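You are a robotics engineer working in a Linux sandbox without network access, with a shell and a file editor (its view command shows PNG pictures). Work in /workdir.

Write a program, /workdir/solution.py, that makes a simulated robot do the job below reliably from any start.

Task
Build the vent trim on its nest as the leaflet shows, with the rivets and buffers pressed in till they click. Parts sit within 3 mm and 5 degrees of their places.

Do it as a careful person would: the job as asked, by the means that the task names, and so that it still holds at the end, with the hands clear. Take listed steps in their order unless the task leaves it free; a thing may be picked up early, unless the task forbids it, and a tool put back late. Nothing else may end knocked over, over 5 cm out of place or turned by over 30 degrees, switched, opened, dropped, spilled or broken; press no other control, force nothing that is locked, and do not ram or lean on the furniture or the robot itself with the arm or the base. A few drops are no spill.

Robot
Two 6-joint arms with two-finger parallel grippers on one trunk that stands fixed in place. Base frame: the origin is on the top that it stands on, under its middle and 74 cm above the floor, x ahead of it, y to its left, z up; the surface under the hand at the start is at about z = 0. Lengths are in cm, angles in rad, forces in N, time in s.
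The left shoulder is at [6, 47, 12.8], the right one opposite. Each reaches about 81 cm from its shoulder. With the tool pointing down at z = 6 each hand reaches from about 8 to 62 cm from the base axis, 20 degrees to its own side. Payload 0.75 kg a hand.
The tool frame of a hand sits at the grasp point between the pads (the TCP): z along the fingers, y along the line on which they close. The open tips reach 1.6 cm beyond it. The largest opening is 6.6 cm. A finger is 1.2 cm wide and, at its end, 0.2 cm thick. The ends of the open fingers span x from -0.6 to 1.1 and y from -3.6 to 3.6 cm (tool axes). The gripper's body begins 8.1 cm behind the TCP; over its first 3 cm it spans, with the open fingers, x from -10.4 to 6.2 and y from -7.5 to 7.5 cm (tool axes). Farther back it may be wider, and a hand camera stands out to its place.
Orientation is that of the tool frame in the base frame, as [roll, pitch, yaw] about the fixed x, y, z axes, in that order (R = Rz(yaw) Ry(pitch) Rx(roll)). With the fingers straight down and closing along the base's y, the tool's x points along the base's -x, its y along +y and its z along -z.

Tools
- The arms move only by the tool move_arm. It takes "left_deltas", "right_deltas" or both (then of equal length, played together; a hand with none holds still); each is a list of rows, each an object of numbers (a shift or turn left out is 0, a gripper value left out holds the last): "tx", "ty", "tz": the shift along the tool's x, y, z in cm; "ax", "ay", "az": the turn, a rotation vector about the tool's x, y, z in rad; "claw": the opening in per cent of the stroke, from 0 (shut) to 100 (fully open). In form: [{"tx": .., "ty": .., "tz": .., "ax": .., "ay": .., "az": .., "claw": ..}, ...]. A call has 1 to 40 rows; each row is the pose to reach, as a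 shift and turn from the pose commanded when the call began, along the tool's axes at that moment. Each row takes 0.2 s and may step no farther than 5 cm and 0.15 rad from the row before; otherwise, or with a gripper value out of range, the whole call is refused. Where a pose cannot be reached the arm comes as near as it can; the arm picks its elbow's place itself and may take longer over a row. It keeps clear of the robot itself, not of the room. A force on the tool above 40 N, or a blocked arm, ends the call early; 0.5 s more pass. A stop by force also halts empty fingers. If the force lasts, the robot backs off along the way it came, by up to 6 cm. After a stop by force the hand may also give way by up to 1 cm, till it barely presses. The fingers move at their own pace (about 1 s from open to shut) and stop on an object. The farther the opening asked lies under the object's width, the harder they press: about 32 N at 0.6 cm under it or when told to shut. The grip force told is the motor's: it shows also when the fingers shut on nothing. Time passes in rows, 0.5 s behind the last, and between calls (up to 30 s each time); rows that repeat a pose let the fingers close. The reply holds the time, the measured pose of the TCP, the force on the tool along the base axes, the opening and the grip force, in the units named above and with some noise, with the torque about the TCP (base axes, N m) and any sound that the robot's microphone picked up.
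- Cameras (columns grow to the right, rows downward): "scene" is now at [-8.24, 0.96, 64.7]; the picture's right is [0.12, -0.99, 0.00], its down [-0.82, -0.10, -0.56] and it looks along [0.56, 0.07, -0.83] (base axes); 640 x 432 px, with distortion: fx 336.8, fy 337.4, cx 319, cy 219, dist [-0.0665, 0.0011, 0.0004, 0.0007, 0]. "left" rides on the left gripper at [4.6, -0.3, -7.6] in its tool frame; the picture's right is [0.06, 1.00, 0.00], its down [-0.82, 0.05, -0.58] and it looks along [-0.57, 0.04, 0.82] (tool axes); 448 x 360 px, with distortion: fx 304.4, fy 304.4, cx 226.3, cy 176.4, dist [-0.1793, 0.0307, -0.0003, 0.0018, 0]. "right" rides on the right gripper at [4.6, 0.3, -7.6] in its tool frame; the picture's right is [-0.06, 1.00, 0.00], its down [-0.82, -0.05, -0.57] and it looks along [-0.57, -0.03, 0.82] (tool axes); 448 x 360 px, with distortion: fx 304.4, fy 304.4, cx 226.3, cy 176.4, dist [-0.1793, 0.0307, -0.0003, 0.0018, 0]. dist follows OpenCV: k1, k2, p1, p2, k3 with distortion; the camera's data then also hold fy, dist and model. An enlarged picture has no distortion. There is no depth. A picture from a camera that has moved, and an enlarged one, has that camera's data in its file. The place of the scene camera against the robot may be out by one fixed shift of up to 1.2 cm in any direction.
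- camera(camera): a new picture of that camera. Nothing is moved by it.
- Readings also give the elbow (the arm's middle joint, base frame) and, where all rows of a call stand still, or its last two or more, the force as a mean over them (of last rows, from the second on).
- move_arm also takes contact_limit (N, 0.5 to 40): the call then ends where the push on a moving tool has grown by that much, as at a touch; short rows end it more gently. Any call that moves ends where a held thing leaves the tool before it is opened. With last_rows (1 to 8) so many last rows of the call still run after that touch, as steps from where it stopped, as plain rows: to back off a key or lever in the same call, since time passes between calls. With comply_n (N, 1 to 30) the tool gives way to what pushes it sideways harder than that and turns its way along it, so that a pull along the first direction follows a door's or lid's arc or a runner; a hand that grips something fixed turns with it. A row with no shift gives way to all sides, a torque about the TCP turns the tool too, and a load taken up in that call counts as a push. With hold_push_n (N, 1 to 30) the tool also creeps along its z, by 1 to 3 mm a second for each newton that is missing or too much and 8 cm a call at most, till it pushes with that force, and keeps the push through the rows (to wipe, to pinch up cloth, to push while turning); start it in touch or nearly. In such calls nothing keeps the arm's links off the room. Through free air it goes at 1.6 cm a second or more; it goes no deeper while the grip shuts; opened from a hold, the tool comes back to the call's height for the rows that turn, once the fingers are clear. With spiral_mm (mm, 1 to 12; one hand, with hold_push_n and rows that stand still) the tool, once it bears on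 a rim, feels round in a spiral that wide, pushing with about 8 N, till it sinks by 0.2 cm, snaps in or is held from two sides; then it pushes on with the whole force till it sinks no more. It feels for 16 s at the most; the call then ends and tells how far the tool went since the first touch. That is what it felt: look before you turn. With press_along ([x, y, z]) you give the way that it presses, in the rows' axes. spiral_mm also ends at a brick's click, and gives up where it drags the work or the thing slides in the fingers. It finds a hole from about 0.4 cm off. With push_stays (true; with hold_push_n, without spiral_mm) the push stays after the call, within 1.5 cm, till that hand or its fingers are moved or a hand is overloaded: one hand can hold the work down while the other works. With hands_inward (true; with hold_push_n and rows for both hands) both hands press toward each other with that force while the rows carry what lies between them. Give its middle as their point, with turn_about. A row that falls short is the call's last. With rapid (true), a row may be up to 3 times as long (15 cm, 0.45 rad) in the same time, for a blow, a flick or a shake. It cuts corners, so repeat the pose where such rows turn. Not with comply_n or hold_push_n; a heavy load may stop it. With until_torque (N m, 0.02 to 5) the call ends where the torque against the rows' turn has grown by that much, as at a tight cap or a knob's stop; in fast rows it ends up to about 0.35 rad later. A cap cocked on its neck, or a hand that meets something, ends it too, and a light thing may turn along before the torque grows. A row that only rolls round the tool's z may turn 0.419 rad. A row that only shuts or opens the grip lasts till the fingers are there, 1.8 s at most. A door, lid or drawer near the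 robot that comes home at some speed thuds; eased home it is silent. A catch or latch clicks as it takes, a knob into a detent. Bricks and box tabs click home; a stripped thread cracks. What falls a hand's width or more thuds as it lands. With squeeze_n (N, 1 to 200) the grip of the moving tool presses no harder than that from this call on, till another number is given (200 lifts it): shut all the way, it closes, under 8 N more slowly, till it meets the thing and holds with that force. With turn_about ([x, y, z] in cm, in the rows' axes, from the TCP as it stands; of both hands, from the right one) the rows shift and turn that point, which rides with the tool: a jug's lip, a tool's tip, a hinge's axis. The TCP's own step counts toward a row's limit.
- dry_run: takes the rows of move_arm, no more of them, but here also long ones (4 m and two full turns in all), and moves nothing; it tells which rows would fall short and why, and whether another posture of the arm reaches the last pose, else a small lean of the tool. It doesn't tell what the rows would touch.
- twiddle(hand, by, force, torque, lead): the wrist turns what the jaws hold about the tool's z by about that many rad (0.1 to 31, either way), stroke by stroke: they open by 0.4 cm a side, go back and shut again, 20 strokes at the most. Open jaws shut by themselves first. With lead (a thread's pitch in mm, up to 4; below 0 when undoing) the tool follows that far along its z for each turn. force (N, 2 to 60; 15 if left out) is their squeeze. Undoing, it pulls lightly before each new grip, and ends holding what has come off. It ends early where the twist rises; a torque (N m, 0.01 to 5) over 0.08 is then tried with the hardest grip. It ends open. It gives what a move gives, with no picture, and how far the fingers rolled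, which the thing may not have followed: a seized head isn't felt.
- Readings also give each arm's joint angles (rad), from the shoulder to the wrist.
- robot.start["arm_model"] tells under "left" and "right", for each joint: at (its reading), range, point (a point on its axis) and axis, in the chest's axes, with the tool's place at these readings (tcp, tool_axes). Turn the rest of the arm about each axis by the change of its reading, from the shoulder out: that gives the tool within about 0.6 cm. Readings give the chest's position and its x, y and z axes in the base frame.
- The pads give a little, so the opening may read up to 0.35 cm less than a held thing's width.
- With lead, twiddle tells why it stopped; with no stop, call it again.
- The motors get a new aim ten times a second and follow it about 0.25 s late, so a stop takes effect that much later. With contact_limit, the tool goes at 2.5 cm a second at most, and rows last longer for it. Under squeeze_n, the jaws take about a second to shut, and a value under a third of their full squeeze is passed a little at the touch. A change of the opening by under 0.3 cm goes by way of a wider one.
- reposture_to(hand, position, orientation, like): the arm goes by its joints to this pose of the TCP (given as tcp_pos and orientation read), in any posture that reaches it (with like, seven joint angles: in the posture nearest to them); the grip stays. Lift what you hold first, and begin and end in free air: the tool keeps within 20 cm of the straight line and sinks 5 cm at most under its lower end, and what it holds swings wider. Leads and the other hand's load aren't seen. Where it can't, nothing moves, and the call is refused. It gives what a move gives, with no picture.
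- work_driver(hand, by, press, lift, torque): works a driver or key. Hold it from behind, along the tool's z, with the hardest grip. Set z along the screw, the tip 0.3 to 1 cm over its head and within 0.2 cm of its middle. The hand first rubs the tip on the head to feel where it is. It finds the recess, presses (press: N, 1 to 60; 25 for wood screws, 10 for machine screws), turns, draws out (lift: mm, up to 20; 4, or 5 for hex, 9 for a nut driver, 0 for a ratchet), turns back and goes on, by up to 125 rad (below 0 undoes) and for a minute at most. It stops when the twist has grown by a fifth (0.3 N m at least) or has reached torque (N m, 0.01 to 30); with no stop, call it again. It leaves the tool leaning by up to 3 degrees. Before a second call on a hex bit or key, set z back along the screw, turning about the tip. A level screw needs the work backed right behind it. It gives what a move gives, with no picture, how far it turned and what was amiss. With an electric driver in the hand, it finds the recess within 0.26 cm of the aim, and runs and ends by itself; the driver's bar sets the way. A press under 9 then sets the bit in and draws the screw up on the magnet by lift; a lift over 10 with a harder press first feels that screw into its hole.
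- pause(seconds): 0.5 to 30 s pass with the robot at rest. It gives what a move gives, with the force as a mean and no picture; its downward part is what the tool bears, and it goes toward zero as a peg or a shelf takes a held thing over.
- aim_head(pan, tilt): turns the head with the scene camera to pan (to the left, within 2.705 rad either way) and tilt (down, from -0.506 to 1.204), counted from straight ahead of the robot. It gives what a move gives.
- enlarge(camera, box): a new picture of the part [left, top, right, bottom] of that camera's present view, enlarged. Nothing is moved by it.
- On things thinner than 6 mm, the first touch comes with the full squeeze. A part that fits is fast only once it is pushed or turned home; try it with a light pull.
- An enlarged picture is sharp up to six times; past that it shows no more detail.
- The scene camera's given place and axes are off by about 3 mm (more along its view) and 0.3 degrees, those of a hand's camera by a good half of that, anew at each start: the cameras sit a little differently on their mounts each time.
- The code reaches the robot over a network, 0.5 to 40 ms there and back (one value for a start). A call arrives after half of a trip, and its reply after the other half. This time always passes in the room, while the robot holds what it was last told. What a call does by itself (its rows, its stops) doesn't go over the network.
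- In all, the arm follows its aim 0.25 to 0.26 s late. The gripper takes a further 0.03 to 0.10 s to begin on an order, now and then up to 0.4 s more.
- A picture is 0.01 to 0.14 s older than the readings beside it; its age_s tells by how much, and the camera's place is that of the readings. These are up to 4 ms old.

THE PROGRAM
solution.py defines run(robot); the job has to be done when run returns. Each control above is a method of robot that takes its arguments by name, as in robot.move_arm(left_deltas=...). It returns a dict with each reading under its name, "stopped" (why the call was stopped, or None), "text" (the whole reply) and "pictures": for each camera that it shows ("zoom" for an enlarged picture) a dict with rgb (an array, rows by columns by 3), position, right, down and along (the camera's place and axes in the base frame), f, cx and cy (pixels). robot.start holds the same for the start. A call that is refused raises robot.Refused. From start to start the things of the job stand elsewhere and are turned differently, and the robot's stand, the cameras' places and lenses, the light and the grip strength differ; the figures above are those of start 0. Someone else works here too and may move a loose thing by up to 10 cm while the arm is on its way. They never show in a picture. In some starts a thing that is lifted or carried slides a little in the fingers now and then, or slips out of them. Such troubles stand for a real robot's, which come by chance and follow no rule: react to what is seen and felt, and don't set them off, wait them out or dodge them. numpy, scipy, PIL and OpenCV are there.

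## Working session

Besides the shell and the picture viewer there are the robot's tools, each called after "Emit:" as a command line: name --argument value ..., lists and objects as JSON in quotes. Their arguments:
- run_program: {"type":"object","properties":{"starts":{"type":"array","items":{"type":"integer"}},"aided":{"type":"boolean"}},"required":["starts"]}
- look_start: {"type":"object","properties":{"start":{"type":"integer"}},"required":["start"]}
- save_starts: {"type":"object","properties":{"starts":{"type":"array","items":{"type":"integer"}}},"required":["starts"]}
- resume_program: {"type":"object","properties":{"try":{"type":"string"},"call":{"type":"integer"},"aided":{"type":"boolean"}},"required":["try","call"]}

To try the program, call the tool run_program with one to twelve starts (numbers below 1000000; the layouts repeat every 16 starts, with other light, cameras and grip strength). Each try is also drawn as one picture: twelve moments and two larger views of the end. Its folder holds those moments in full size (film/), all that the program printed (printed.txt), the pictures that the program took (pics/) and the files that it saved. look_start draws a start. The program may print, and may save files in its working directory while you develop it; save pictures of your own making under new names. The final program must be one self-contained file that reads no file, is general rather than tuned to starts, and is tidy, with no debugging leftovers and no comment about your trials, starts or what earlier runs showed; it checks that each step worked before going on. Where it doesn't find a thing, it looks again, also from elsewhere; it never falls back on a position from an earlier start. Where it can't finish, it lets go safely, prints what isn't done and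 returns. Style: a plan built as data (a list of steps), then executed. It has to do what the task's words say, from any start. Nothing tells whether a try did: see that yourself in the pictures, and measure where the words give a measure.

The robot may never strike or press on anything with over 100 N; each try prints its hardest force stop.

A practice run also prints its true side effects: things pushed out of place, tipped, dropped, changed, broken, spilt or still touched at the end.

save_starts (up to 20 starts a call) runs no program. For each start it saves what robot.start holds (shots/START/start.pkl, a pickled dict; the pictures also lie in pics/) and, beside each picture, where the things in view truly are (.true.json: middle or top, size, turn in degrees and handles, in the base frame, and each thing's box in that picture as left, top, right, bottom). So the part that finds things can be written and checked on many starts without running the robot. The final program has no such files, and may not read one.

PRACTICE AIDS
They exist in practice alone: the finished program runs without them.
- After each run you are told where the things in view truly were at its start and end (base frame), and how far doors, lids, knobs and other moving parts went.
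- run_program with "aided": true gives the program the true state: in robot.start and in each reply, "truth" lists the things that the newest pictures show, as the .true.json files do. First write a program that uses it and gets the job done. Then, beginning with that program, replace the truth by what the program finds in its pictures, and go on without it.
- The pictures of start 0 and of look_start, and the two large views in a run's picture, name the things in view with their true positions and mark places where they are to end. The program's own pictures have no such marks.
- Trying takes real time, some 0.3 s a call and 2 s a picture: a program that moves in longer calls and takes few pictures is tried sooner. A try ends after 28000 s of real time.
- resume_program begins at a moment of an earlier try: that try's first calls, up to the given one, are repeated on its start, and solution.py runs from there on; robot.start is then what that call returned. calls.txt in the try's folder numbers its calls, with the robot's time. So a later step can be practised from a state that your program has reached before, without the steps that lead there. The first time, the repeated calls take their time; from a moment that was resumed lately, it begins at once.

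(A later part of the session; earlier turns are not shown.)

```bash
cd /workdir/dev; wc -l src/*; cat src/j_grasps.py
```

```text
   122 src/a_base.py
   184 src/b_shapes.py
   172 src/c_parts.py
   214 src/d_vision.py
   112 src/e_belief.py
   159 src/f_arm.py
   244 src/g_cell.py
   130 src/h_routes.py
   329 src/i_survey.py
   123 src/j_grasps.py
   214 src/k_handling.py
   107 src/l_task.py
  2110 total
# ------------------------------------------------------------------ choosing grasps

HOVER = 3.5                                         # height from which a hand comes straight down
SPARE = 0.7                                         # how much wider than a part the fingers open

Move = namedtuple("Move", "cost body arm grasp width spot")         # without a spot, the part goes to its seat


def squared(kind, pose):
    """A round part's pose, rolled about its axis so that its y lies level."""
    if not kind.round:
        return pose
    return shift(*pose[:3, 3]) @ turn(Z, heading(pose[:3, Z])) @ turn(Y, tilt_of(pose))


def awkwardness(kind, tips, seating):
    """How ill fingertip poses suit a part. A stud is set with the camera low, so that it sees the stem."""
    lean, sideways = lean_of(tips), np.abs(tips[..., Z, Y])
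    low, best, high = (-1.15, -0.7, -0.45) if seating and kind.round else (-0.9, 0.0, 0.74)
    return np.where((lean > low) & (lean < high) & (sideways < max(0.06, sideways.min() + 0.03)),
                    (lean - best) ** 2 + sideways, np.inf)


def above(arm, tips, height=HOVER):
    """Fingertip poses raised by a height. Near the arm's foot, the way up slants away from it."""
    outward = (tips[..., :3, 3] - SHOULDER[arm.side]) * [1, 1, 0]
    slant = np.interp(length(outward), [14, 17], [0.5, 0])
    return shift(*(height * (UP + slant[..., None] * unit(outward))).T) @ tips


def access_costs(arm, gap, width, tips, costs=0.0):
    """Adds what it costs to come down to fingertip poses. Without gap, only reach and the bench count."""
    costs = costs + np.where(apply(tips @ np.linalg.inv(TIP), HAND_BALLS[:, :3])[..., Z].min(-1) > 2.7, 0, np.inf)
    for lift in (0, HOVER):
        keep = np.isfinite(costs)
        costs[keep] += strain(arm, above(arm, tips[keep], lift)) / 2
    for lift, spare, least in ((0, SPARE, 0.06), (HOVER, 2 * SPARE, 0.6)):
        keep = np.isfinite(costs)
        if gap and keep.any():
            costs[keep] += crowding(arm, gap, above(arm, tips[keep], lift), width + spare, least)
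    return costs


def grasp_costs(arms, gaps, kind, grip, poses, seating=False, usable=(True, True)):
    """The cost for each arm, each pose of a part and each grasp of a grip."""
    tips = poses[:, None] @ grip.poses
    costs = awkwardness(kind, tips, seating)
    return np.array([access_costs(arm, gap, grip.width, tips, np.where(use, costs, np.inf))
                     for arm, gap, use in zip(arms, gaps, usable)])


def release_poses(kind, seat):
    """The poses in which a part is let go at its seat; a stud then still stands proud."""
    return seat @ shift(z=PROUD * kind.round) @ kind.symmetries


def free_spots(shape, rest, gap):
    """Places on the bench with room around them, as poses of a shape that lies there in a given way."""
    x, y, yaw = np.reshape(np.meshgrid(np.arange(8, 52, 4), np.arange(-44, 48, 4), np.arange(12) * np.pi / 6), (3, -1))
    spots = shift(x, y) @ turn(Z, yaw) @ rest
    points = apply(spots, shape.sparse_cloud)
    points[..., Z] = 3.1
    return spots[gap(np.concatenate([points, np.full(points.shape[:2] + (1,), 3.0)], -1)) > 0]


class Planner:
    """Weighs the ways to bring one part to a seat."""

    def __init__(self, cell, body, seat):
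        self.cell, self.body, self.kind, self.seat = cell, body, body.kind, seat
        self.arms = list(cell.arms.values())
        self.gaps = [cell.clearance(arm, [body, *self.arms]) for arm in self.arms]
        self.here = squared(body.kind, body.pose()) @ body.kind.symmetries
        self.seating = self.costs(body.kind.grips[0], release_poses(body.kind, seat), seating=True).min(1)

    def costs(self, grip, poses, roughly=False, **options):
        return grasp_costs(self.arms, [None, None] if roughly else self.gaps, self.kind, grip, poses, **options)

    def either_way(self, grip, poses, roughly, usable):
        """The costs for a part at these poses or, if it looks the same then, turned half round."""
        half_turn = self.kind.symmetries[len(self.kind.symmetries) // 2]
        return np.minimum(*[self.costs(grip, ways, roughly, usable=usable) for ways in (poses, poses @ half_turn)])

    def move(self, grip, taking, putting, spot=None):
        """The cheapest move; after a failure, chance has a say, so that the same is not tried again."""
        luck = self.cell.random.random(taking.shape)
        costs = taking + putting[:, None] + self.cell.doubt(self.body.centre()) * (2 + luck)
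        i, j, k = np.unravel_index(costs.argmin(), costs.shape)
        grasp = between(self.body.pose(), self.here[j] @ grip.poses[k])
        return Move(costs.min(), self.body, self.arms[i], grasp, grip.width, spot)

    def direct(self):
        grip = self.kind.grips[0]
        return self.move(grip, self.costs(grip, self.here), self.seating)

    def staged(self, grip, extra):
        """Moves to free spots from where the part can be seated; they cost that much extra."""
        taking, spots = self.costs(grip, self.here), free_spots(self.kind.shape, self.kind.rests[0], self.gaps[0])
        laid = between(self.kind.rests[0], grip.laid)
        for roughly, keep in ((True, 80), (False, 5)):
            if len(spots):
                putting = self.either_way(grip, spots @ laid, roughly, np.isfinite(taking).any(1))
                again = self.either_way(self.kind.grips[0], spots, roughly, np.isfinite(self.seating))
                detour = length(spots[:, :2, 3] - self.seat[:2, 3]) + length(spots[:, :2, 3] - self.here[0, :2, 3])
                putting += ((1.5 * again + self.seating[:, None]).min((0, 2)) + detour / 200 + extra)[:, None]
                totals = (putting + taking.min(1)[:, None]).min((0, 2))
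                best = np.argsort(totals)[:min(keep, np.isfinite(totals).sum())]
                spots, putting = spots[best], putting[:, best]
        return [self.move(grip, taking, putting[:, i], spot @ laid) for i, spot in enumerate(spots)]


def plan_move(cell, bodies, seat):
    """The best move that brings one of the parts to the seat, or nearer to it."""
    planners = [Planner(cell, body, seat) for body in bodies]
    moves = [planner.direct() for planner in planners]
    for rank, grip in enumerate(bodies[0].kind.grips):
        if min(move.cost for move in moves) > 4:
            moves += [move for planner in planners for move in planner.staged(grip, 0.5 + 0.4 * rank)]
    best = min(moves, key=lambda move: move.cost)
    if not np.isfinite(best.cost):
        cell.failures += [body.centre() for body in bodies]
        raise Trouble(f"no hand can bring the {best.body.kind.name} to its place")
    return best
```

```bash
cd /workdir; awk -F'[[ ]' '$2>=236 && $2<=400' runs/033_start198/out.txt | grep -v "see . nest\|sync" | cut -c1-175 | head -190
```

```text
[237 420/831]   grip l (2.8,) w 2.8 F 0.1
[238 425/833]   move l 23 to [ 5.05 -9.75  3.94] lean -5 miss [0.02 0.03 0.19] 3.6 mrad F [-0.4 -2.8 -0.6] w 2.8
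[239 425/835]    see l short vane9 sup 0.82 seen 44 chi 3.7 d [0.01 0.07 0.01] [ 5.05 -9.74  0.  ] tilt 0.0 yaw 75.1 | err [-0.85  0.56 -0.06] tilt 0
[239 425/835]   examined short vane 0.82 [ 5.05 -9.74  0.  ] tilt 0.0 yaw 75.1 | err [-0.85  0.56 -0.06] tilt 0
[240 427/836]   move l 4 to [ 5.05 -9.74  2.24] lean -5 miss [ 0.02  0.25 -0.05] 4.7 mrad F [-1.3  0.7 -1.2] w 2.08
[241 427/837]    see l short vane9 sup 0.87 seen 45 chi 1.2 d [0.   0.02 0.  ] [ 5.05 -9.73  0.  ] tilt 0.0 yaw 75.2 | err [-0.85  0.57 -0.06] tilt 0
[241 427/837]   examined short vane 0.87 [ 5.05 -9.73  0.  ] tilt 0.0 yaw 75.2 | err [-0.85  0.57 -0.06] tilt 0
[242 429/838]   move l 4 to [ 5.05 -9.73  0.44] lean -5 miss [-0.12  0.13  0.02] 4.2 mrad F [-0.4 -2.6 -0.3] w 2.08
[243 431/838]   move l 3 to [ 5.05 -9.73  0.44] lean -5 miss [ 0.02 -0.02  0.07] 6.3 mrad F [-0.5 -6.7  0.3] w 2.08
[244 431/839]    MISS left short vane sup 0.26 seen 46 | err [-0.75  0.67  0.04] tilt 90
[244 431/839]    MISS left short vane sup 0.38 seen 45 | err [-0.75  0.67  0.04] tilt 90
[244 431/840]    MISS left short vane sup 0.38 seen 45 | err [-0.75  0.67  0.04] tilt 90
[244 431/840]   examined short vane 0.38 [ 5.05 -9.73  0.  ] tilt 0.0 yaw 75.2 | err [-0.75  0.67  0.04] tilt 90
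[245 432/840]   grip l (0.0,) w 1.36 F 32.9
[246 434/842]   move l 6 to [ 5.11 -9.52  4.  ] lean -5 miss [0.01 0.06 0.24] 4.3 mrad F [ 0.5 -4.9  0.7] w 1.36
[247 434/842]    MISS left short vane sup 0.35 seen 43 | err [-0.78  0.57 -0.04] tilt 90
[247 434/843]    MISS left short vane sup 0.37 seen 43 | err [-0.78  0.57 -0.04] tilt 90
[247 434/843]    MISS left short vane sup 0.43 seen 44 | err [-0.78  0.57 -0.04] tilt 90
[247 434/843]   examined short vane 0.35 [ 5.12 -9.43  3.72] tilt 0.1 yaw 75.2 | err [-0.78  0.57 -0.04] tilt 90
[247 434/843] == seat_part
[249 439/846]   move l 12 to [35.48  7.68  5.72] lean -5 miss [ 0.08 -0.06 -0.14] 1.8 mrad F [ 3.3 -5.3 -0.6] w 1.36
[250 439/847]    see l carrier26 sup 0.72 seen 38 chi 3.9 d [ 0.   -0.05 -0.02] [36.3   1.68  1.24] tilt 0.1 yaw -89.7 | err [-0.9   0.68  0.04] tilt 0
[251 439/847]    see l carrier26 sup 0.75 seen 38 chi 1.0 d [ 0.01 -0.02 -0.  ] [36.3   1.68  1.24] tilt 0.0 yaw -89.7 | err [-0.9   0.68  0.04] tilt 0
[252 439/848]    see s carrier26 sup 0.87 seen 119 chi 0.5 d [-0.   -0.01 -0.  ] [36.3   1.68  1.24] tilt 0.0 yaw -89.7 | err [-0.9   0.68  0.04] tilt 0
[253 439/849]    see r carrier26 sup 0.77 seen 72 chi 0.9 d [-0.03  0.03  0.05] [36.3   1.68  1.24] tilt 0.0 yaw -89.7 | err [-0.9   0.68  0.04] tilt 0
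[253 439/849]    MISS left short vane sup 0.44 seen 42 | err [-0.86  0.67 -0.01] tilt 90
[253 439/850]    MISS scene short vane sup 0.33 seen 14 | err [-0.86  0.67 -0.01] tilt 90
[253 439/850]    MISS right short vane sup 0.38 seen 30 | err [-0.86  0.67 -0.01] tilt 90
[253 439/850]    MISS left short vane sup 0.42 seen 35 | err [-0.86  0.67 -0.01] tilt 90
[253 439/850]    MISS scene short vane sup 0.33 seen 14 | err [-0.86  0.67 -0.01] tilt 90
[253 439/850]    MISS right short vane sup 0.37 seen 30 | err [-0.86  0.67 -0.01] tilt 90
[253 439/850]    MISS left short vane sup 0.39 seen 35 | err [-0.86  0.67 -0.01] tilt 90
[253 439/851]    MISS scene short vane sup 0.47 seen 10 | err [-0.86  0.67 -0.01] tilt 90
[253 439/851]    MISS right short vane sup 0.33 seen 31 | err [-0.86  0.67 -0.01] tilt 90
[253 439/851]   examined short vane 0.39 [35.53  7.67  5.05] tilt 0.2 yaw 90.2 | err [-0.86  0.67 -0.01] tilt 90
[253 439/851] TROUBLE the short vane is not to be seen in the fingers
[253 439/851] == recover
[254 443/852]   grip l (0.0,) w 1.36 F 32.8
[254 443/852] == lay_aside
[254 443/852] == put_down
[256 448/856]   move l 15 to [24.    7.98  4.02] lean -5 miss [-0.    0.18  0.15] 4.2 mrad F [-0.2 -1.  -0.4] w 1.36
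[257 448/857]    MISS left short vane sup 0.36 seen 43 | err [-0.9   0.66 -0.03] tilt 90
[257 448/858]    MISS left short vane sup 0.37 seen 43 | err [-0.9   0.66 -0.03] tilt 90
[257 448/858]    MISS left short vane sup 0.32 seen 39 | err [-0.9   0.66 -0.03] tilt 90
[257 448/858]   examined short vane 0.36 [24.    8.16  3.63] tilt 0.2 yaw 0.4 | err [-0.9   0.66 -0.03] tilt 90
[258 451/859]   move l 8 to [24.    7.98  0.57] lean -5 miss [-0.04  0.12  0.07] 4.7 mrad F [ 1.1 -0.1 -0.7] w 1.36
[258 451/859] == release
[259 452/860]   grip l (2.16,) w 2.16 F 0.1
[260 454/861]   move l 6 to [24.05  8.11  4.17] lean -5 miss [0.04 0.   0.08] 8.2 mrad F [ 1.7 -2.5  0.1] w 2.16
[263 454/863]    MISS left short vane sup 0.39 seen 44 | err [-0.94  0.61  0.04] tilt 90
[263 454/863]    see s short vane9 sup 0.51 seen 14 chi 1.4 d [0.44 0.18 0.  ] [24.38  8.28  0.  ] tilt 0.0 yaw 0.5 | err [-0.52  0.78  0.04] tilt 90
[263 454/864]    MISS right short vane sup 0.22 seen 49 | err [-0.52  0.78  0.04] tilt 90
[263 454/864]    MISS left short vane sup 0.43 seen 44 | err [-0.94  0.61  0.04] tilt 90
[263 454/864]    see s short vane9 sup 0.55 seen 14 chi 1.2 d [0.41 0.17 0.08] [24.36  8.27  0.08] tilt 3.3 yaw 0.3 | err [-0.58  0.78  0.12] tilt 90
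[263 454/865]    MISS right short vane sup 0.35 seen 38 | err [-0.58  0.78  0.12] tilt 90
[263 454/865]    MISS left short vane sup 0.41 seen 44 | err [-0.94  0.61  0.04] tilt 90
[263 454/865]    MISS scene short vane sup 0.48 seen 13 | err [-0.94  0.61  0.04] tilt 90
[263 454/866]    MISS right short vane sup 0.32 seen 37 | err [-0.94  0.61  0.04] tilt 90
[263 454/866]   examined short vane 0.42 [24.36  8.27  0.08] tilt 3.3 yaw 0.3 | err [-0.58  0.78  0.12] tilt 90
[263 454/866] TROUBLE the short vane is not where it should be
[263 454/866] == recover
[264 458/867]   move l 6 to [24.1   8.07  7.76] lean -5 miss [0.02 0.15 0.06] 4.9 mrad F [-0.5  3.1 -1.2] w 2.16
[264 458/867] ===== short vane in an outer pocket
[264 458/867] == inspect
[266 462/869]   move l 8 to [31.86 14.39 11.09] lean -17 miss [-0.06  0.19  0.09] 3.8 mrad F [-1.   1.6 -0.3] w 6.56
[268 462/895]   ADOPT short vane ['l', 's'] 0.66 [24.63  8.18  0.76] tilt 89.7 yaw -179.4 | err [-1.01  0.68  0.07] tilt 90
[268 462/895]   MAKE_OUT short vane [24.36  8.27  0.  ] 4.0 found
[268 462/895] == plan short vane cost 1.2 right w 1.4 lean 25 at [ 59.7 -32.2  -0. ] tilt 0.0 yaw 170.8 
[268 462/895] == pick
[270 481/901]   move l 12 to [27. 47. 24.] lean -14 miss [0.   0.25 0.12] 3.4 mrad F [-1.2 -0.6  0.2] w 6.56
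[272 483/902]   grip r (2.8,) w 2.76 F 0.2
[273 490/905]   move r 28 to [ 59.7  -32.2    4.11] lean 25 miss [ 0.1  -0.17 -0.01] 4.7 mrad F [2.7 0.  0.6] w 2.76
[274 490/906]    see r short vane5 sup 0.74 seen 48 chi 1.1 d [-0.04  0.02  0.  ] [ 59.68 -32.18   0.  ] tilt 0.0 yaw 170.8 | err [-0.72  0.72 -0.06] tilt 0
[274 490/906]    see r short vane5 sup 0.76 seen 48 chi 0.1 d [-0.04  0.03  0.  ] [ 59.66 -32.17   0.  ] tilt 0.0 yaw 170.8 | err [-0.74  0.73 -0.06] tilt 0
[274 490/906]   examined short vane 0.74 [ 59.68 -32.18   0.  ] tilt 0.0 yaw 170.8 | err [-0.72  0.72 -0.06] tilt 0
[275 492/907]   move r 4 to [ 59.68 -32.18   2.41] lean 25 miss [-0.13  0.02  0.06] 6.3 mrad F [-3.2 -0.2  0.3] w 2.08
[276 492/908]    see r short vane5 sup 0.72 seen 49 chi 3.0 d [-0.03  0.01  0.  ] [ 59.67 -32.17   0.  ] tilt 0.0 yaw 170.8 | err [-0.73  0.73 -0.06] tilt 0
[276 492/908]    see r short vane5 sup 0.72 seen 49 chi 0.1 d [-0.04  0.03  0.  ] [ 59.64 -32.15   0.  ] tilt 0.0 yaw 170.8 | err [-0.76  0.75 -0.06] tilt 0
[276 492/909]    see r short vane5 sup 0.75 seen 49 chi 0.1 d [-0.04  0.03  0.01] [ 59.64 -32.15   0.01] tilt 0.1 yaw 170.8 | err [-0.76  0.75 -0.05] tilt 0
[276 492/909]   examined short vane 0.72 [ 59.67 -32.17   0.  ] tilt 0.0 yaw 170.8 | err [-0.73  0.73 -0.06] tilt 0
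[277 494/909]   move r 4 to [ 59.67 -32.17   0.62] lean 25 miss [ 0.24 -0.02 -0.17] 4.8 mrad F [ 4.7  0.9 -0.8] w 2.08
[278 496/910]   move r 3 to [ 59.67 -32.17   0.62] lean 25 miss [-0.01  0.02 -0.05] 3.7 mrad F [-4.  -0.5 -1.1] w 2.08
[279 496/911]    see r short vane5 sup 0.65 seen 45 chi 0.2 d [-0.01 -0.01  0.  ] [ 59.66 -32.17   0.  ] tilt 0.0 yaw 170.8 | err [-0.74  0.73 -0.06] tilt 0
[279 496/911]    see r short vane5 sup 0.67 seen 45 chi 0.0 d [-0.01 -0.03  0.  ] [ 59.65 -32.21   0.  ] tilt 0.0 yaw 170.8 | err [-0.75  0.69 -0.06] tilt 0
[279 496/912]    see r short vane5 sup 0.67 seen 45 chi 0.0 d [-0.01 -0.03  0.  ] [ 59.65 -32.21   0.01] tilt 0.0 yaw 170.8 | err [-0.75  0.69 -0.05] tilt 0
[279 496/912]   examined short vane 0.65 [ 59.66 -32.17   0.  ] tilt 0.0 yaw 170.8 | err [-0.74  0.73 -0.06] tilt 0
[280 497/912]   grip r (0.0,) w 1.32 F 33.3
[281 499/913]   move r 6 to [ 59.73 -32.14   4.12] lean 25 miss [ 0.01  0.07 -0.06] 3.2 mrad F [ 5.3  0.8 -0.3] w 1.32
[282 499/914]    see r short vane5 sup 0.77 seen 40 chi 0.5 d [-0.04  0.01  0.  ] [ 59.7  -32.11   3.46] tilt 0.5 yaw 170.8 | err [-0.7   0.69  0.  ] tilt 0
[282 499/914]   examined short vane 0.77 [ 59.7  -32.11   3.46] tilt 0.5 yaw 170.8 | err [-0.7   0.69  0.  ] tilt 0
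[282 499/914] == seat_part
[285 510/922]   move r 42 to [35.5   7.64  5.83] lean 25 miss [ 0.    0.13 -0.21] 4.5 mrad F [2.8 7.9 0.3] w 1.32
[286 510/923]    see r carrier26 sup 0.84 seen 47 chi 2.1 d [-0.04 -0.01 -0.01] [36.29  1.68  1.24] tilt 0.1 yaw -89.7 | err [-0.91  0.68  0.04] tilt 0
[287 510/924]    see r carrier26 sup 0.85 seen 46 chi 0.7 d [-0.01 -0.01  0.  ] [36.29  1.68  1.24] tilt 0.0 yaw -89.7 | err [-0.91  0.68  0.04] tilt 0
[288 510/925]    see l carrier26 sup 0.81 seen 112 chi 0.4 d [ 0.03 -0.01  0.02] [36.29  1.68  1.24] tilt 0.1 yaw -89.7 | err [-0.91  0.68  0.04] tilt 0
[288 510/925]    see r short vane5 sup 0.73 seen 40 chi 0.3 d [-0.  0. -0.] [35.48  7.78  4.99] tilt 0.3 yaw 90.5 | err [-0.92  0.77 -0.07] tilt 1
[288 510/926]    see l short vane5 sup 0.75 seen 27 chi 2.4 d [ 0.02 -0.01  0.07] [35.49  7.77  5.05] tilt 0.2 yaw 90.5 | err [-0.91  0.76 -0.01] tilt 1
[288 510/926]    see r short vane5 sup 0.73 seen 40 chi 0.3 d [0.02 0.01 0.06] [35.5   7.78  5.05] tilt 1.1 yaw 90.4 | err [-0.91  0.77 -0.01] tilt 1
[288 510/927]    see l short vane5 sup 0.75 seen 27 chi 0.7 d [ 0.   -0.01  0.01] [35.5   7.77  5.06] tilt 0.2 yaw 90.4 | err [-0.9   0.77  0.  ] tilt 1
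[288 510/928]    see r short vane5 sup 0.74 seen 40 chi 0.2 d [0.02 0.02 0.07] [35.5   7.79  5.07] tilt 1.6 yaw 90.4 | err [-0.92  0.77  0.01] tilt 1
[288 510/929]    see l short vane5 sup 0.75 seen 27 chi 1.2 d [ 0.   -0.02 -0.  ] [35.5   7.77  5.06] tilt 0.4 yaw 90.4 | err [-0.9   0.77  0.  ] tilt 1
[288 510/929]   examined short vane 0.74 [35.49  7.77  5.05] tilt 0.2 yaw 90.5 | err [-0.91  0.76 -0.01] tilt 1
[289 514/930]   move r 6 to [35.15  7.83  3.87] lean 21 miss [ 0.18  0.05 -0.06] 5.2 mrad F [ 1.1  1.9 -1.1] w 1.32
[290 514/932]    see r carrier26 sup 0.88 seen 33 chi 5.2 d [-0.03 -0.03 -0.03] [36.29  1.68  1.24] tilt 0.1 yaw -89.7 | err [-0.91  0.68  0.04] tilt 0
[291 514/932]    see r carrier26 sup 0.87 seen 33 chi 1.0 d [-0.01 -0.01 -0.01] [36.29  1.68  1.24] tilt 0.1 yaw -89.7 | err [-0.91  0.68  0.04] tilt 0
[292 514/933]    see l carrier26 sup 0.79 seen 117 chi 0.3 d [ 0.   -0.   -0.01] [36.29  1.68  1.24] tilt 0.1 yaw -89.7 | err [-0.91  0.68  0.04] tilt 0
[292 514/934]    see r short vane5 sup 0.63 seen 40 chi 0.2 d [0.   0.01 0.  ] [35.26  8.01  3.26] tilt 15.0 yaw 89.0 | err [-0.99  0.73  0.08] tilt 14
[292 514/935]    see l short vane5 sup 0.62 seen 29 chi 1.1 d [ 0.01 -0.01  0.01] [35.26  8.01  3.27] tilt 14.9 yaw 89.0 | err [-0.98  0.72  0.09] tilt 14
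[292 514/935]    see r short vane5 sup 0.66 seen 40 chi 0.4 d [ 0.02 -0.    0.06] [35.28  8.01  3.32] tilt 15.1 yaw 88.7 | err [-0.98  0.72  0.13] tilt 14
[292 514/936]    see l short vane5 sup 0.65 seen 29 chi 0.7 d [ 0.01  0.01 -0.04] [35.28  8.01  3.28] tilt 15.1 yaw 88.8 | err [-0.96  0.73  0.1 ] tilt 14
[292 514/937]    see r short vane5 sup 0.69 seen 40 chi 0.4 d [ 0.02 -0.    0.13] [35.27  8.01  3.39] tilt 15.9 yaw 88.7 | err [-1.    0.71  0.2 ] tilt 14
[292 514/938]    see l short vane5 sup 0.66 seen 29 chi 2.4 d [ 0.01  0.02 -0.1 ] [35.28  8.03  3.29] tilt 15.8 yaw 88.8 | err [-0.97  0.73  0.11] tilt 14
[292 514/938]   examined short vane 0.63 [35.26  8.01  3.27] tilt 14.9 yaw 89.0 | err [-0.98  0.72  0.09] tilt 14
[292 514/938]   misfit short vane 0.19 0.07
[293 525/947]   move r 38 to [35.48  7.64  2.29] lean 25 miss [-0.05  0.17  0.07] 7.7 mrad F [1.5 4.8 2.4] w 1.32
[294 525/948]    see r carrier26 sup 0.82 seen 35 chi 8.8 d [-0.    0.05  0.03] [36.29  1.68  1.24] tilt 0.1 yaw -89.7 | err [-0.91  0.68  0.04] tilt 0
[295 525/949]    see r carrier26 sup 0.83 seen 36 chi 2.2 d [-0.    0.02  0.01] [36.29  1.68  1.24] tilt 0.1 yaw -89.7 | err [-0.91  0.68  0.04] tilt 0
[296 525/950]    see l carrier26 sup 0.76 seen 87 chi 2.4 d [-0.    0.02 -0.02] [36.29  1.68  1.24] tilt 0.1 yaw -89.7 | err [-0.91  0.68  0.04] tilt 0
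[296 525/950]    see r short vane5 sup 0.72 seen 40 chi 0.3 d [-0.   -0.01  0.01] [35.42  7.75  1.8 ] tilt 0.5 yaw 90.7 | err [-0.88  0.64  0.04] tilt 0
[296 525/951]    see l short vane5 sup 0.71 seen 21 chi 1.0 d [ 0.01  0.   -0.03] [35.43  7.75  1.77] tilt 0.1 yaw 90.7 | err [-0.87  0.65  0.01] tilt 0
[296 525/951]    see r short vane5 sup 0.73 seen 40 chi 0.1 d [-0.   -0.01  0.02] [35.42  7.75  1.81] tilt 1.0 yaw 90.7 | err [-0.87  0.64  0.05] tilt 0
[296 525/951]    see l short vane5 sup 0.71 seen 21 chi 1.3 d [ 0.01 -0.   -0.04] [35.43  7.75  1.77] tilt 0.1 yaw 90.7 | err [-0.87  0.65  0.01] tilt 0
[296 525/952]    see r short vane5 sup 0.73 seen 40 chi 0.1 d [-0.    0.    0.01] [35.42  7.76  1.8 ] tilt 1.3 yaw 90.6 | err [-0.87  0.65  0.04] tilt 0
[296 525/953]    see l short vane5 sup 0.70 seen 21 chi 1.3 d [ 0.01 -0.   -0.03] [35.43  7.76  1.77] tilt 0.4 yaw 90.6 | err [-0.87  0.65  0.01] tilt 0
[296 525/953]   examined short vane 0.72 [35.43  7.75  1.77] tilt 0.1 yaw 90.7 | err [-0.87  0.65  0.01] tilt 0
[296 525/953]   misfit short vane 0.11 0.06
[297 528/955]   move r 1 to [35.43  7.72  2.36] lean 25 miss [0.01 0.01 0.2 ] 4.0 mrad F [-0.3 -0.1 -1.2] w 1.32
[297 528/955] == release
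[298 529/955]   grip r (2.12,) w 2.12 F 0.0
[299 531/956]   move r 6 to [35.49  7.84  6.07] lean 25 miss [0.07 0.07 0.55] 10.0 mrad F [ 0.2 -1.7  0. ] w 2.12
[300 531/957]    see r carrier26 sup 0.85 seen 65 chi 0.2 d [-0.  0. -0.] [36.29  1.68  1.24] tilt 0.1 yaw -89.7 | err [-0.91  0.68  0.04] tilt 0
[301 531/958]    see l carrier26 sup 0.77 seen 101 chi 0.4 d [-0.01  0.   -0.01] [36.29  1.68  1.24] tilt 0.1 yaw -89.7 | err [-0.91  0.68  0.04] tilt 0
[301 531/958]    see r short vane5 sup 0.65 seen 48 chi 0.8 d [-0.01  0.05  0.  ] [35.45  7.73  1.72] tilt 0.6 yaw 90.5 | err [-0.95  0.72 -0.04] tilt 0
[301 531/959]    see l short vane5 sup 0.73 seen 31 chi 0.6 d [ 0.01 -0.01  0.02] [35.45  7.72  1.73] tilt 0.2 yaw 90.5 | err [-0.95  0.72 -0.03] tilt 0
[301 531/959]    see r short vane5 sup 0.64 seen 48 chi 0.8 d [-0.01  0.07  0.24] [35.45  7.75  1.95] tilt 2.1 yaw 90.4 | err [-0.96  0.73  0.19] tilt 0
[301 531/959]    see l short vane5 sup 0.71 seen 31 chi 4.9 d [ 0.02 -0.01 -0.2 ] [35.47  7.74  1.75] tilt 0.5 yaw 90.5 | err [-0.93  0.73 -0.01] tilt 0
[301 531/960]    see r short vane5 sup 0.69 seen 48 chi 0.0 d [-0.03  0.08  0.14] [35.43  7.75  1.85] tilt 2.2 yaw 90.4 | err [-0.95  0.73  0.09] tilt 0
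[301 531/960]    see l short vane5 sup 0.70 seen 31 chi 2.3 d [ 0.01 -0.01 -0.11] [35.44  7.74  1.75] tilt 0.7 yaw 90.4 | err [-0.95  0.73 -0.01] tilt 0
[301 531/960]   examined short vane 0.68 [35.45  7.72  1.73] tilt 0.2 yaw 90.5 | err [-0.95  0.72 -0.03] tilt 0
[301 531/960] ===== short vane in an outer pocket
[301 531/960]   misfit short vane 0.06 0.02
[301 531/960] ===== short vane in an outer pocket
[301 531/968] == plan short vane cost 9.6 left w 1.5 lean 0 at [24.63  8.19  0.76] tilt 89.7 yaw -179.4 VIA [12.33  0.19  0.4 ] tilt 37.0 yaw -150.0
[301 531/968] == pick
[303 541/972]   move r 18 to [ 27.  -45.3  24. ] lean -14 miss [ 0.22 -0.09 -0.13] 3.9 mrad F [ 0.4 -0.1 -1.3] w 6.56
[305 543/973]   grip l (np.float64(2.88),) w 2.84 F 0.1
[306 547/975]   move l 15 to [23.89  8.18  4.13] lean 0 miss [0.02 0.14 0.25] 3.3 mrad F [ 0.7 -0.3  0.5] w 2.84
[307 547/976]    see l short vane27 sup 0.78 seen 22 chi 1.0 d [ 0.03  0.   -0.  ] [24.64  8.19  0.76] tilt 89.7 yaw -179.4 | err [-1.    0.68  0.07] tilt 90
[307 547/976]   examined short vane 0.78 [24.64  8.19  0.76] tilt 89.7 yaw -179.4 | err [-1.    0.68  0.07] tilt 90
[308 549/976]   move l 4 to [23.9   8.18  2.43] lean 0 miss [-0.06  0.24 -0.01] 4.8 mrad F [-0.6  0.4 -0.4] w 2.12
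[309 549/977]    see l short vane27 sup 0.78 seen 22 chi 1.3 d [ 0.02  0.01 -0.  ] [24.64  8.19  0.76] tilt 89.7 yaw -179.4 | err [-1.    0.69  0.07] tilt 90
[309 549/977]   examined short vane 0.78 [24.64  8.19  0.76] tilt 89.7 yaw -179.4 | err [-1.    0.69  0.07] tilt 90
[310 551/978]   move l 4 to [23.9   8.19  0.63] lean 0 miss [-0.03  0.12 -0.03] 6.5 mrad F [ 0.4  0.6 -1. ] w 2.12
[311 553/979]   move l 3 to [23.9   8.19  0.63] lean 0 miss [ 0.07 -0.07  0.1 ] 5.3 mrad F [-0.2 -1.8 -0.4] w 2.12
[312 554/979]   move l 3 to [23.9   8.19  0.63] lean 0 miss [-0.07  0.21 -0.04] 5.7 mrad F [-1.5  2.4 -0.5] w 2.12
[313 556/980]   move l 3 to [23.9   8.19  0.63] lean 0 miss [-0.02  0.1   0.01] 4.7 mrad F [-0.5  0.5 -0.8] w 2.12
[314 556/981]    see l short vane27 sup 0.81 seen 21 chi 0.1 d [-0. -0. -0.] [24.64  8.19  0.76] tilt 89.6 yaw -179.4 | err [-1.    0.68  0.07] tilt 90
[314 556/981]   examined short vane 0.81 [24.64  8.19  0.76] tilt 89.6 yaw -179.4 | err [-1.    0.68  0.07] tilt 90
[315 557/982]   grip l (0.0,) w 1.36 F 32.3
[316 559/983]   move l 6 to [23.88  8.25  4.15] lean 0 miss [ 0.05 -0.1   0.15] 3.6 mrad F [-0.6  0.4 -0.6] w 1.36
[317 559/985]    see l short vane27 sup 0.73 seen 19 chi 0.8 d [-0.02 -0.07 -0.01] [24.64  8.04  4.37] tilt 89.7 yaw -179.4 | err [-1.    0.63 -0.03] tilt 90
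[317 559/985]    see l short vane27 sup 0.82 seen 19 chi 0.7 d [-0.01 -0.18 -0.17] [24.66  7.92  4.21] tilt 90.1 yaw -179.5 | err [-0.98  0.52 -0.19] tilt 90
[317 559/985]   examined short vane 0.82 [24.66  7.92  4.21] tilt 90.1 yaw -179.5 | err [-0.98  0.52 -0.19] tilt 90
[317 559/985] == put_down
[319 564/988]   move l 11 to [11.87  0.2   4.51] lean 1 miss [0.1  0.12 0.03] 4.3 mrad F [ 2.  -3.9 -0.7] w 1.36
[320 564/989]    see l short vane27 sup 0.81 seen 19 chi 2.2 d [0.01 0.06 0.05] [12.46  0.38  3.97] tilt 37.1 yaw -149.6 | err [-0.93  0.55 -0.04] tilt 37
[320 564/989]   examined short vane 0.81 [12.46  0.38  3.97] tilt 37.1 yaw -149.6 | err [-0.93  0.55 -0.04] tilt 37
[321 566/991]   move l 8 to [11.85  0.14  1.01] lean -0 miss [0.11 0.14 0.04] 1.8 mrad F [ 1.8 -2.6 -1.2] w 1.36
[321 566/991] == release
[322 567/992]   grip l (1.86,) w 1.88 F 0.1
[323 570/993]   move l 9 to [13.34  1.1   2.25] lean -0 miss [-0.07  0.01  0.29] 6.2 mrad F [ 1.3 -1.6  0.1] w 1.88
[324 572/994]   move l 6 to [13.27  1.11  6.04] lean -1 miss [0.01 0.02 0.17] 5.9 mrad F [ 1.8 -1.9  0.2] w 1.88
[326 572/996]    see l short vane27 sup 0.53 seen 23 chi 10.3 d [-1.17 -0.59  0.01] [11.32 -0.23  0.  ] tilt 0.0 yaw -149.6 | err [-0.88  0.67  0.04] tilt 90
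[326 572/998]    MISS scene short vane sup 0.34 seen 37 | err [-0.88  0.67  0.04] tilt 90
[326 572/999]    MISS left short vane sup 0.47 seen 22 | err [0.23 1.23 0.04] tilt 90
[326 572/1000]    see s short vane27 sup 0.56 seen 43 chi 16.1 d [-0.76 -0.49  0.01] [11.7  -0.14  0.01] tilt 20.3 yaw -159.6 | err [-0.74  0.67  0.01] tilt 90
[326 572/1001]    see l short vane27 sup 0.60 seen 21 chi 2.8 d [-0.29  0.65  1.33] [12.15  0.97  1.33] tilt 6.2 yaw -151.1 | err [-0.11  1.81  1.36] tilt 90
[326 572/1002]    MISS scene short vane sup 0.24 seen 38 | err [-0.11  1.81  1.36] tilt 90
[326 572/1002]   examined short vane 0.42 [11.32 -0.23  0.  ] tilt 0.0 yaw -149.6 | err [-0.88  0.67  0.04] tilt 90
[326 572/1002] TROUBLE the short vane is not where it should be
[326 572/1002] == recover
[326 572/1002] ===== short vane in an outer pocket
[326 572/1002] == inspect
[328 579/1005]   move l 12 to [18.82  5.89 11.09] lean -17 miss [0.02 0.06 0.22] 7.3 mrad F [ 1.7 -3.9  0. ] w 6.6
[330 579/1061]   ADOPT short vane ['l', 's'] 0.72 [11.89  0.17  0.76] tilt 91.3 yaw -149.4 | err [-0.95  0.7   0.04] tilt 90
[330 579/1061]   MAKE_OUT short vane [11.32 -0.23  0.  ] 4.0 found
[330 579/1081] == plan short vane cost 9.6 right w 1.5 lean 0 at [11.89  0.17  0.76] tilt 91.3 yaw -149.4 VIA [12.33 -4.19  0.4 ] tilt 37.0 yaw 150.0
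[330 579/1081] == pick
[332 614/1092]   move l 15 to [27. 47. 24.] lean -14 miss [-0.02  0.22 -0.13] 4.6 mrad F [-1.4 -0.2 -1.8] w 6.6
[334 616/1093]   grip r (np.float64(2.88),) w 2.84 F 0.0
```

```bash
cd /workdir/dev; cat src/k_handling.py src/l_task.py
```

```text
# ------------------------------------------------------------------ handling parts

GRIPPED = [0.08, 0.08, 0.05, 0.1, 0.1, 0.1]         # how a part moves as the fingers shut or open on it
SLIPPED = [0.3, 0.02, 0.3, 0.1, 0.5, 0.1]           # how it may slip between them


def confirm(cell, body, cameras, leeway, beside=None):
    """Looks for a body where it should be, and gives it up for lost if it is not there."""
    support = cell.track(body, cameras, leeway, beside)
    if support is not None and support < SEEN:
        cell.forget(body)
        raise Trouble(f"the {body.kind.name} is not where it should be")


def all_cameras(arm):
    return [arm.side, "scene", arm.cell.other(arm).side]


def nearest(pose, options):
    """The option that is turned least against a pose."""
    return options[np.trace(between(pose, options), axis1=1, axis2=2).argmax()]


def misfit(body, seat):
    """How far the body is from its seat at the worst: sideways and in height."""
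    points = body.shape.corners * ([0, 0, 1] if body.kind.round else 1)
    errors = apply(body.pose(), points) - apply(nearest(body.pose(), seat @ body.kind.symmetries), points)
    return length(errors[:, :2]).max(), np.abs(errors[:, Z]).max()


def astride(cell, move):
    """The fingertip pose for a grasp, set a little to one side where a fingertip has little room."""
    offsets = np.linspace(-0.3, 0.3, 7)
    tips = move.body.pose() @ move.grasp @ shift(y=offsets)
    ends = moved_balls(tips @ np.linalg.inv(TIP), finger_balls(round(move.width + SPARE, 1))[:8])
    return tips[(np.minimum(cell.clearance(move.arm, [move.body])(ends), 0.25) - 0.1 * np.abs(offsets)).argmax()]


def pick(cell, move):
    arm, body, grasp = move.arm, move.body, move.grasp
    park(cell.other(arm))
    travel(arm, above(arm, body.pose() @ grasp), move.width + 2 * SPARE)
    confirm(cell, body, [arm.side], RESTING)
    arm.slide(above(arm, astride(cell, move), 1.8), opening=move.width + SPARE)
    confirm(cell, body, [arm.side], RESTING)
    arm.settle(astride(cell, move))
    cell.track(body, [arm.side], RESTING)
    arm.grip(0.0)
    if not move.width - 0.4 < arm.width < move.width + 0.2:
        arm.grip(move.width + SPARE)
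        raise Trouble(f"the fingers have not got the {body.kind.name}")
    body.hand_to(arm)
    offset = to_twist(between(TIP, body.anchor @ grasp)) * [1, 0, 1, 0, 1, 0]       # the pads square the part
    body.anchor = TIP @ from_twist(offset) @ np.linalg.inv(grasp)
    body.loosen(GRIPPED)
    arm.held, arm.held_width = body, arm.width
    arm.slide(above(arm, arm.tip()))
    cell.track(body, [arm.side], SLIPPED)


def choose_pose(cell, arm, poses):
    """The handiest of some poses for the held part, and the fingertip pose that goes with it."""
    tips = poses @ between(arm.held.pose(), arm.tip())
    way = length(tips[:, :3, 3] - arm.tip()[:3, 3])
    costs = access_costs(arm, cell.clearance(arm), arm.width, shift(z=0.15) @ tips, way / 50)
    if abs(arm.width - arm.held_width) > 0.25 or not np.isfinite(costs).any():
        raise Trouble(f"the {arm.held.kind.name} sits badly in the fingers")
    return poses[costs.argmin()], tips[costs.argmin()]


def carry(cell, arm, poses):
    """Takes the held part to above the handiest of some poses, and returns that one."""
    pose, tip = choose_pose(cell, arm, poses)
    travel(arm, above(arm, tip))
    return pose


def tip_for(cell, arm, pose):
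    """The fingertip pose that gives the held part this pose."""
    return choose_pose(cell, arm, pose[None])[1]


def release(cell, arm, parent, local_pose, sigma):
    """Lets the held part go, draws back, and checks that it has come to rest as expected."""
    body, arm.held = arm.held, None
    body.set(body.kind, local_pose, parent)
    body.loosen(sigma)
    on_finger = abs(arm.tip()[Z, Y]) > 0.5
    arm.grip(arm.width + (0.5 if on_finger else SPARE + 0.1))
    if on_finger:
        arm.slide(arm.tip() @ shift(z=-2), 0.3)
    arm.slide(above(arm, arm.tip()))
    confirm(cell, body, all_cameras(arm), ASKEW, None if parent is TABLE else parent)


def put_down(cell, arm, spots):
    """Lays the held part on the bench, in the handiest of some poses."""
    body, kind = arm.held, arm.held.kind
    spot = carry(cell, arm, spots)
    cell.track(body, [arm.side], SLIPPED)
    arm.slide(tip_for(cell, arm, shift(z=0.05) @ spot), 0.6)
    rests = (turn(Z, np.radians(np.arange(360)))[:, None] @ kind.rests).reshape(-1, 4, 4)
    rest = nearest(squared(kind, body.pose()), rests)
    release(cell, arm, TABLE, shift(*(body.pose() - rest)[:2, 3]) @ rest, RESTING)


def lay_aside(cell, arm):
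    """Lays the held part on a free spot nearby: a stud with the hand upright, any other the way up that it is."""
    body, arm.held_width = arm.held, arm.width
    tip = turn(Y, np.pi) if body.kind.round else arm.tip()
    pose = tip @ between(arm.tip(), body.pose())
    points = apply(pose, body.shape.cloud)
    rest = shift(*-points.mean(0)[:2], -min(points[:, Z].min(), tip[Z, 3] - 0.5)) @ pose
    put_down(cell, arm, free_spots(body.shape, rest, cell.clearance(arm)))


def take_aim(cell, arm, base):
    """Measures where the held part is against the work, from all sides."""
    view = cell.look(arm.side)
    for mark in cell.fitted:
        if mark.kind in (NEST, CARRIER, RIM, BAR) and base in (mark, mark.parent):
            cell.observe(view, mark)
    if (cell.track(arm.held, all_cameras(arm), SLIPPED, base) or 0) < SEEN:
        raise Trouble(f"the {arm.held.kind.name} is not to be seen in the fingers")


def circling(kind, attempt, inward):
    """The way into a seat with pins or a hole: down in small circles, till their chamfers take over.

    A hand that is held up drifts away from its shoulder, so the way bends inward where the part may land.
    """
    heights = np.r_[np.linspace(kind.depth + 0.4, kind.depth - 0.35, 19), np.arange(kind.depth - 0.45, 0, -0.15), 0, 0]
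    rows = np.arange(len(heights))
    circle = min(0.12 + 0.04 * attempt, 0.2) * np.interp(rows, [6, 16, 20], [0, 1, 0]) * np.exp(1.1j * rows)
    circle += np.interp(kind.depth - heights, [0, 0.45, 0.6], [0, 0.18 if kind.round else 0.3, 0]) * np.exp(1j * inward)
    return shift(circle.real, circle.imag, heights)


def cornering(kind, side, end):
    """The way into a vane's pockets: one corner dips in, and is led along to the end wall and the side wall."""
    marks = np.array([  # row, the corner's x, y and z, roll, pitch, yaw
        (0, -0.35, -0.4, 1.1, 0.25, 0.07, 0), (6, -0.35, -0.4, 0.13, 0.25, 0.07, 0),
        (11, -0.35, 0.3, 0.13, 0.25, 0.07, 0), (16, -0.35, 0.3, 0.13, 0.25, -0.005, 0),
        (23, 0.35, 0.1, -0.07, 0.25, 0, 0), (29, 0.3, 0.05, -0.07, 0, 0, 0),
        (32, 0.25, 0.05, -0.1, 0, 0, 0.02), (35, 0.2, 0, -0.1, 0, 0, -0.02), (37, 0, 0, 0, 0, 0, 0)])
    x, y, z, roll, pitch, yaw = (np.interp(np.arange(38), marks[:, 0], column) for column in marks.T[1:])
    corner = kind.shape.high * [side, end, 0]
    return (turn(Z, yaw) @ shift(side * x, end * y, z) @ shift(*corner)
            @ turn(X, -end * pitch) @ turn(Y, side * roll) @ shift(*-corner))


def way_in(arm, seat, attempt):
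    """The held part's poses on its way into a seat, in the seat's frame."""
    kind, hold = arm.held.kind, between(arm.held.pose(), arm.tip())
    shoulder = apply(np.linalg.inv(seat), SHOULDER[arm.side])[0]
    if kind not in (LONG_VANE, SHORT_VANE):
        return circling(kind, attempt, heading(shoulder))
    far_end = 1 if shoulder[Y] < 0 else -1
    ways = [cornering(kind, side, far_end * (-1) ** attempt) for side in (-1, 1)]
    return min(ways, key=lambda way: strain(arm, seat @ way @ hold).max())


def seat_part(cell, arm, base, seat):
    body, kind = arm.held, arm.held.kind
    seat = between(base.pose(), carry(cell, arm, release_poses(kind, base.pose() @ seat)))
    take_aim(cell, arm, base)
    for attempt in range(5):
        way = seat @ way_in(arm, base.pose() @ seat, attempt)
        for _ in range(3):
            arm.slide(tip_for(cell, arm, base.pose() @ way[0]))
            take_aim(cell, arm, base)
            if misfit(body, base.pose() @ way[0])[0] < 0.4:
                break
        hold = between(base.pose() @ seat, tip_for(cell, arm, base.pose() @ seat))
        arm.follow(base.pose() @ way @ hold, np.r_[np.zeros(len(way) - 2), 2.0, 2.0])
        body.loosen(GRIPPED)
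        take_aim(cell, arm, base)
        sideways, height = misfit(body, base.pose() @ seat)
        if sideways < 0.35 and height < (0.35 if kind.round else 0.55 * kind.depth):
            arm.follow(arm.tip()[None], 0.1)
            return release(cell, arm, base, seat, GRIPPED)
        arm.slide(shift(z=kind.depth + 0.3) @ arm.tip(), 0.5)
    raise Trouble(f"the {kind.name} does not go into its seat")


def clicked(cell):
    return "snap" in cell.heard or "click" in cell.heard


def press(cell, body, base, seat):
    """Pushes a stud home with the shut fingertips."""
    crown = base.pose() @ seat @ shift(z=body.shape.high[Z])
    tips = np.concatenate([crown @ body.kind.symmetries @ turn(X, np.pi + lean) for lean in np.arange(-4, 5) / 10])
    arms = list(cell.arms.values())
    costs = np.array([access_costs(arm, cell.clearance(arm, [body, *arms]), -SPARE, tips, 4 * tips[:, Z, Y] ** 2)
                      + 0.05 * np.nan_to_num(length(arm.joints_at(tips) - arm.joints)) for arm in arms])
    if not np.isfinite(costs).any():
        raise Trouble(f"no hand can press the {body.kind.name}")
    i, j = np.unravel_index(costs.argmin(), costs.shape)
    arm, home = arms[i], between(base.pose(), tips[j])
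    park(cell.other(arm))
    travel(arm, above(arm, tips[j]), 0.0)
    cell.track(base, [arm.side])
    confirm(cell, body, [arm.side], ASKEW)
    proud = misfit(body, base.pose() @ seat)[1]
    arm.settle(shift(z=proud + 0.4) @ base.pose() @ home)
    arm.follow(shift(z=np.linspace(proud + 0.3, 0, 8)) @ base.pose() @ home, 0.1)
    for push in (5, 10, 15, 20, 25, 30):
        arm.follow(np.array([base.pose() @ home] * 3), np.linspace(push - 3, push, 3))
        if clicked(cell):
            break
    arm.follow(shift(z=np.r_[0, 0, 0, 0.3, 1, 2, HOVER]) @ arm.tip(), push * np.r_[0.6, 0.3, np.zeros(5)])
    body.loosen([0.01, 0.01, proud, 0.05, 0.05, 0.0])
    confirm(cell, body, all_cameras(arm), ASKEW, base)
# ------------------------------------------------------------------ the job

Step = namedtuple("Step", "what kind base seat")


def over(holes_at, z):
    return [shift(x, y, z) for x, y in holes_at]


RIM_SEAT, BAR_SEAT = shift(0, -1.3, CARRIER_TOP), shift(0, 3.8, CARRIER_TOP) @ turn(Z, np.pi / 2)
PLAN = [
    Step("carrier on the nest's pins", CARRIER, NEST, shift(*(NEST_PINS - EAR_HOLES)[0], NEST_TOP)),
    *[Step("long vane in a middle pocket", LONG_VANE, CARRIER, shift(x, -1.3, POCKET_FLOOR)) for x in (-2, 2)],
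    *[Step("short vane in an outer pocket", SHORT_VANE, CARRIER, shift(x, -0.8, POCKET_FLOOR)) for x in (-6, 6)],
    Step("rim on the carrier", RIM, CARRIER, RIM_SEAT),
    Step("closing bar on the carrier", BAR, CARRIER, BAR_SEAT),
    *[Step("rivet in the rim", RIVET, CARRIER, RIM_SEAT @ hole) for hole in over(RIM_HOLES, COVER_TOP)],
    *[Step("rivet in the closing bar", RIVET, CARRIER, BAR_SEAT @ hole) for hole in over(BAR_HOLES, COVER_TOP)],
    *[Step("buffer in a tab", BUFFER, CARRIER, hole) for hole in over(TAB_HOLES, CARRIER_TOP)],
]
ATTEMPTS = 14


def occupant(cell, step):
    """The part that sits in a step's seat, if there is one; a stud may still stand proud."""
    seat = cell.known(step.base)[0].pose() @ step.seat
    for body in cell.loose(step.kind):
        sideways, height = misfit(body, seat)
        if sideways < 0.35 and height < (1.2 if step.kind.round else 0.3):
            return body
    return None


def advance(cell, step):
    """Does the next thing that a step needs; returns whether the step is done."""
    base, body = cell.known(step.base)[0], occupant(cell, step)
    if body and (not step.kind.round or clicked(cell)):
        body.hand_to(base)
        cell.fitted.append(body)
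        return True
    if body:
        press(cell, body, base, step.seat)
        return False
    move = plan_move(cell, seek(cell, step.kind), base.pose() @ step.seat)
    try:
        pick(cell, move)
    except Trouble:
        cell.failures.append(move.body.centre())
        raise
    cell.heard = ""
    if move.spot is None:
        seat_part(cell, move.arm, base, step.seat)
    else:
        put_down(cell, move.arm, move.spot @ step.kind.symmetries)
    return False


def recover(cell):
    """Gets both hands empty and off the work after a trouble."""
    for arm in cell.arms.values():
        if arm.held:
            arm.grip(0.0)
            if arm.width < 0.2:
                cell.forget(arm.held)
                arm.held = None
        if arm.tip()[Z, 3] < NEST_TOP + HOVER:
            arm.slide(above(arm, arm.tip()))
        if arm.held:
            lay_aside(cell, arm)


def carry_out(cell, step):
    """Works at a step until it is done; returns whether it is."""
    troubled = False
    for _ in range(ATTEMPTS):
        try:
            if troubled:
                recover(cell)
            troubled = False
            if advance(cell, step):
                return True
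        except Trouble as trouble:
            print(f"{step.what}: {trouble}")
            troubled = True
    return False


def withdraw(cell):
    """Leaves both hands empty and clear of the work."""
    for _ in range(3):
        with suppress(Trouble):
            recover(cell)
            break
    park_both(cell)


def run(robot):
    cell, done = Cell(robot), 0
    try:
        survey(cell)
        while done < len(PLAN) and carry_out(cell, PLAN[done]):
            done += 1
        withdraw(cell)
    except Trouble as trouble:
        print(trouble)
    for step in PLAN[done:]:
        print("Not done:", step.what)
```

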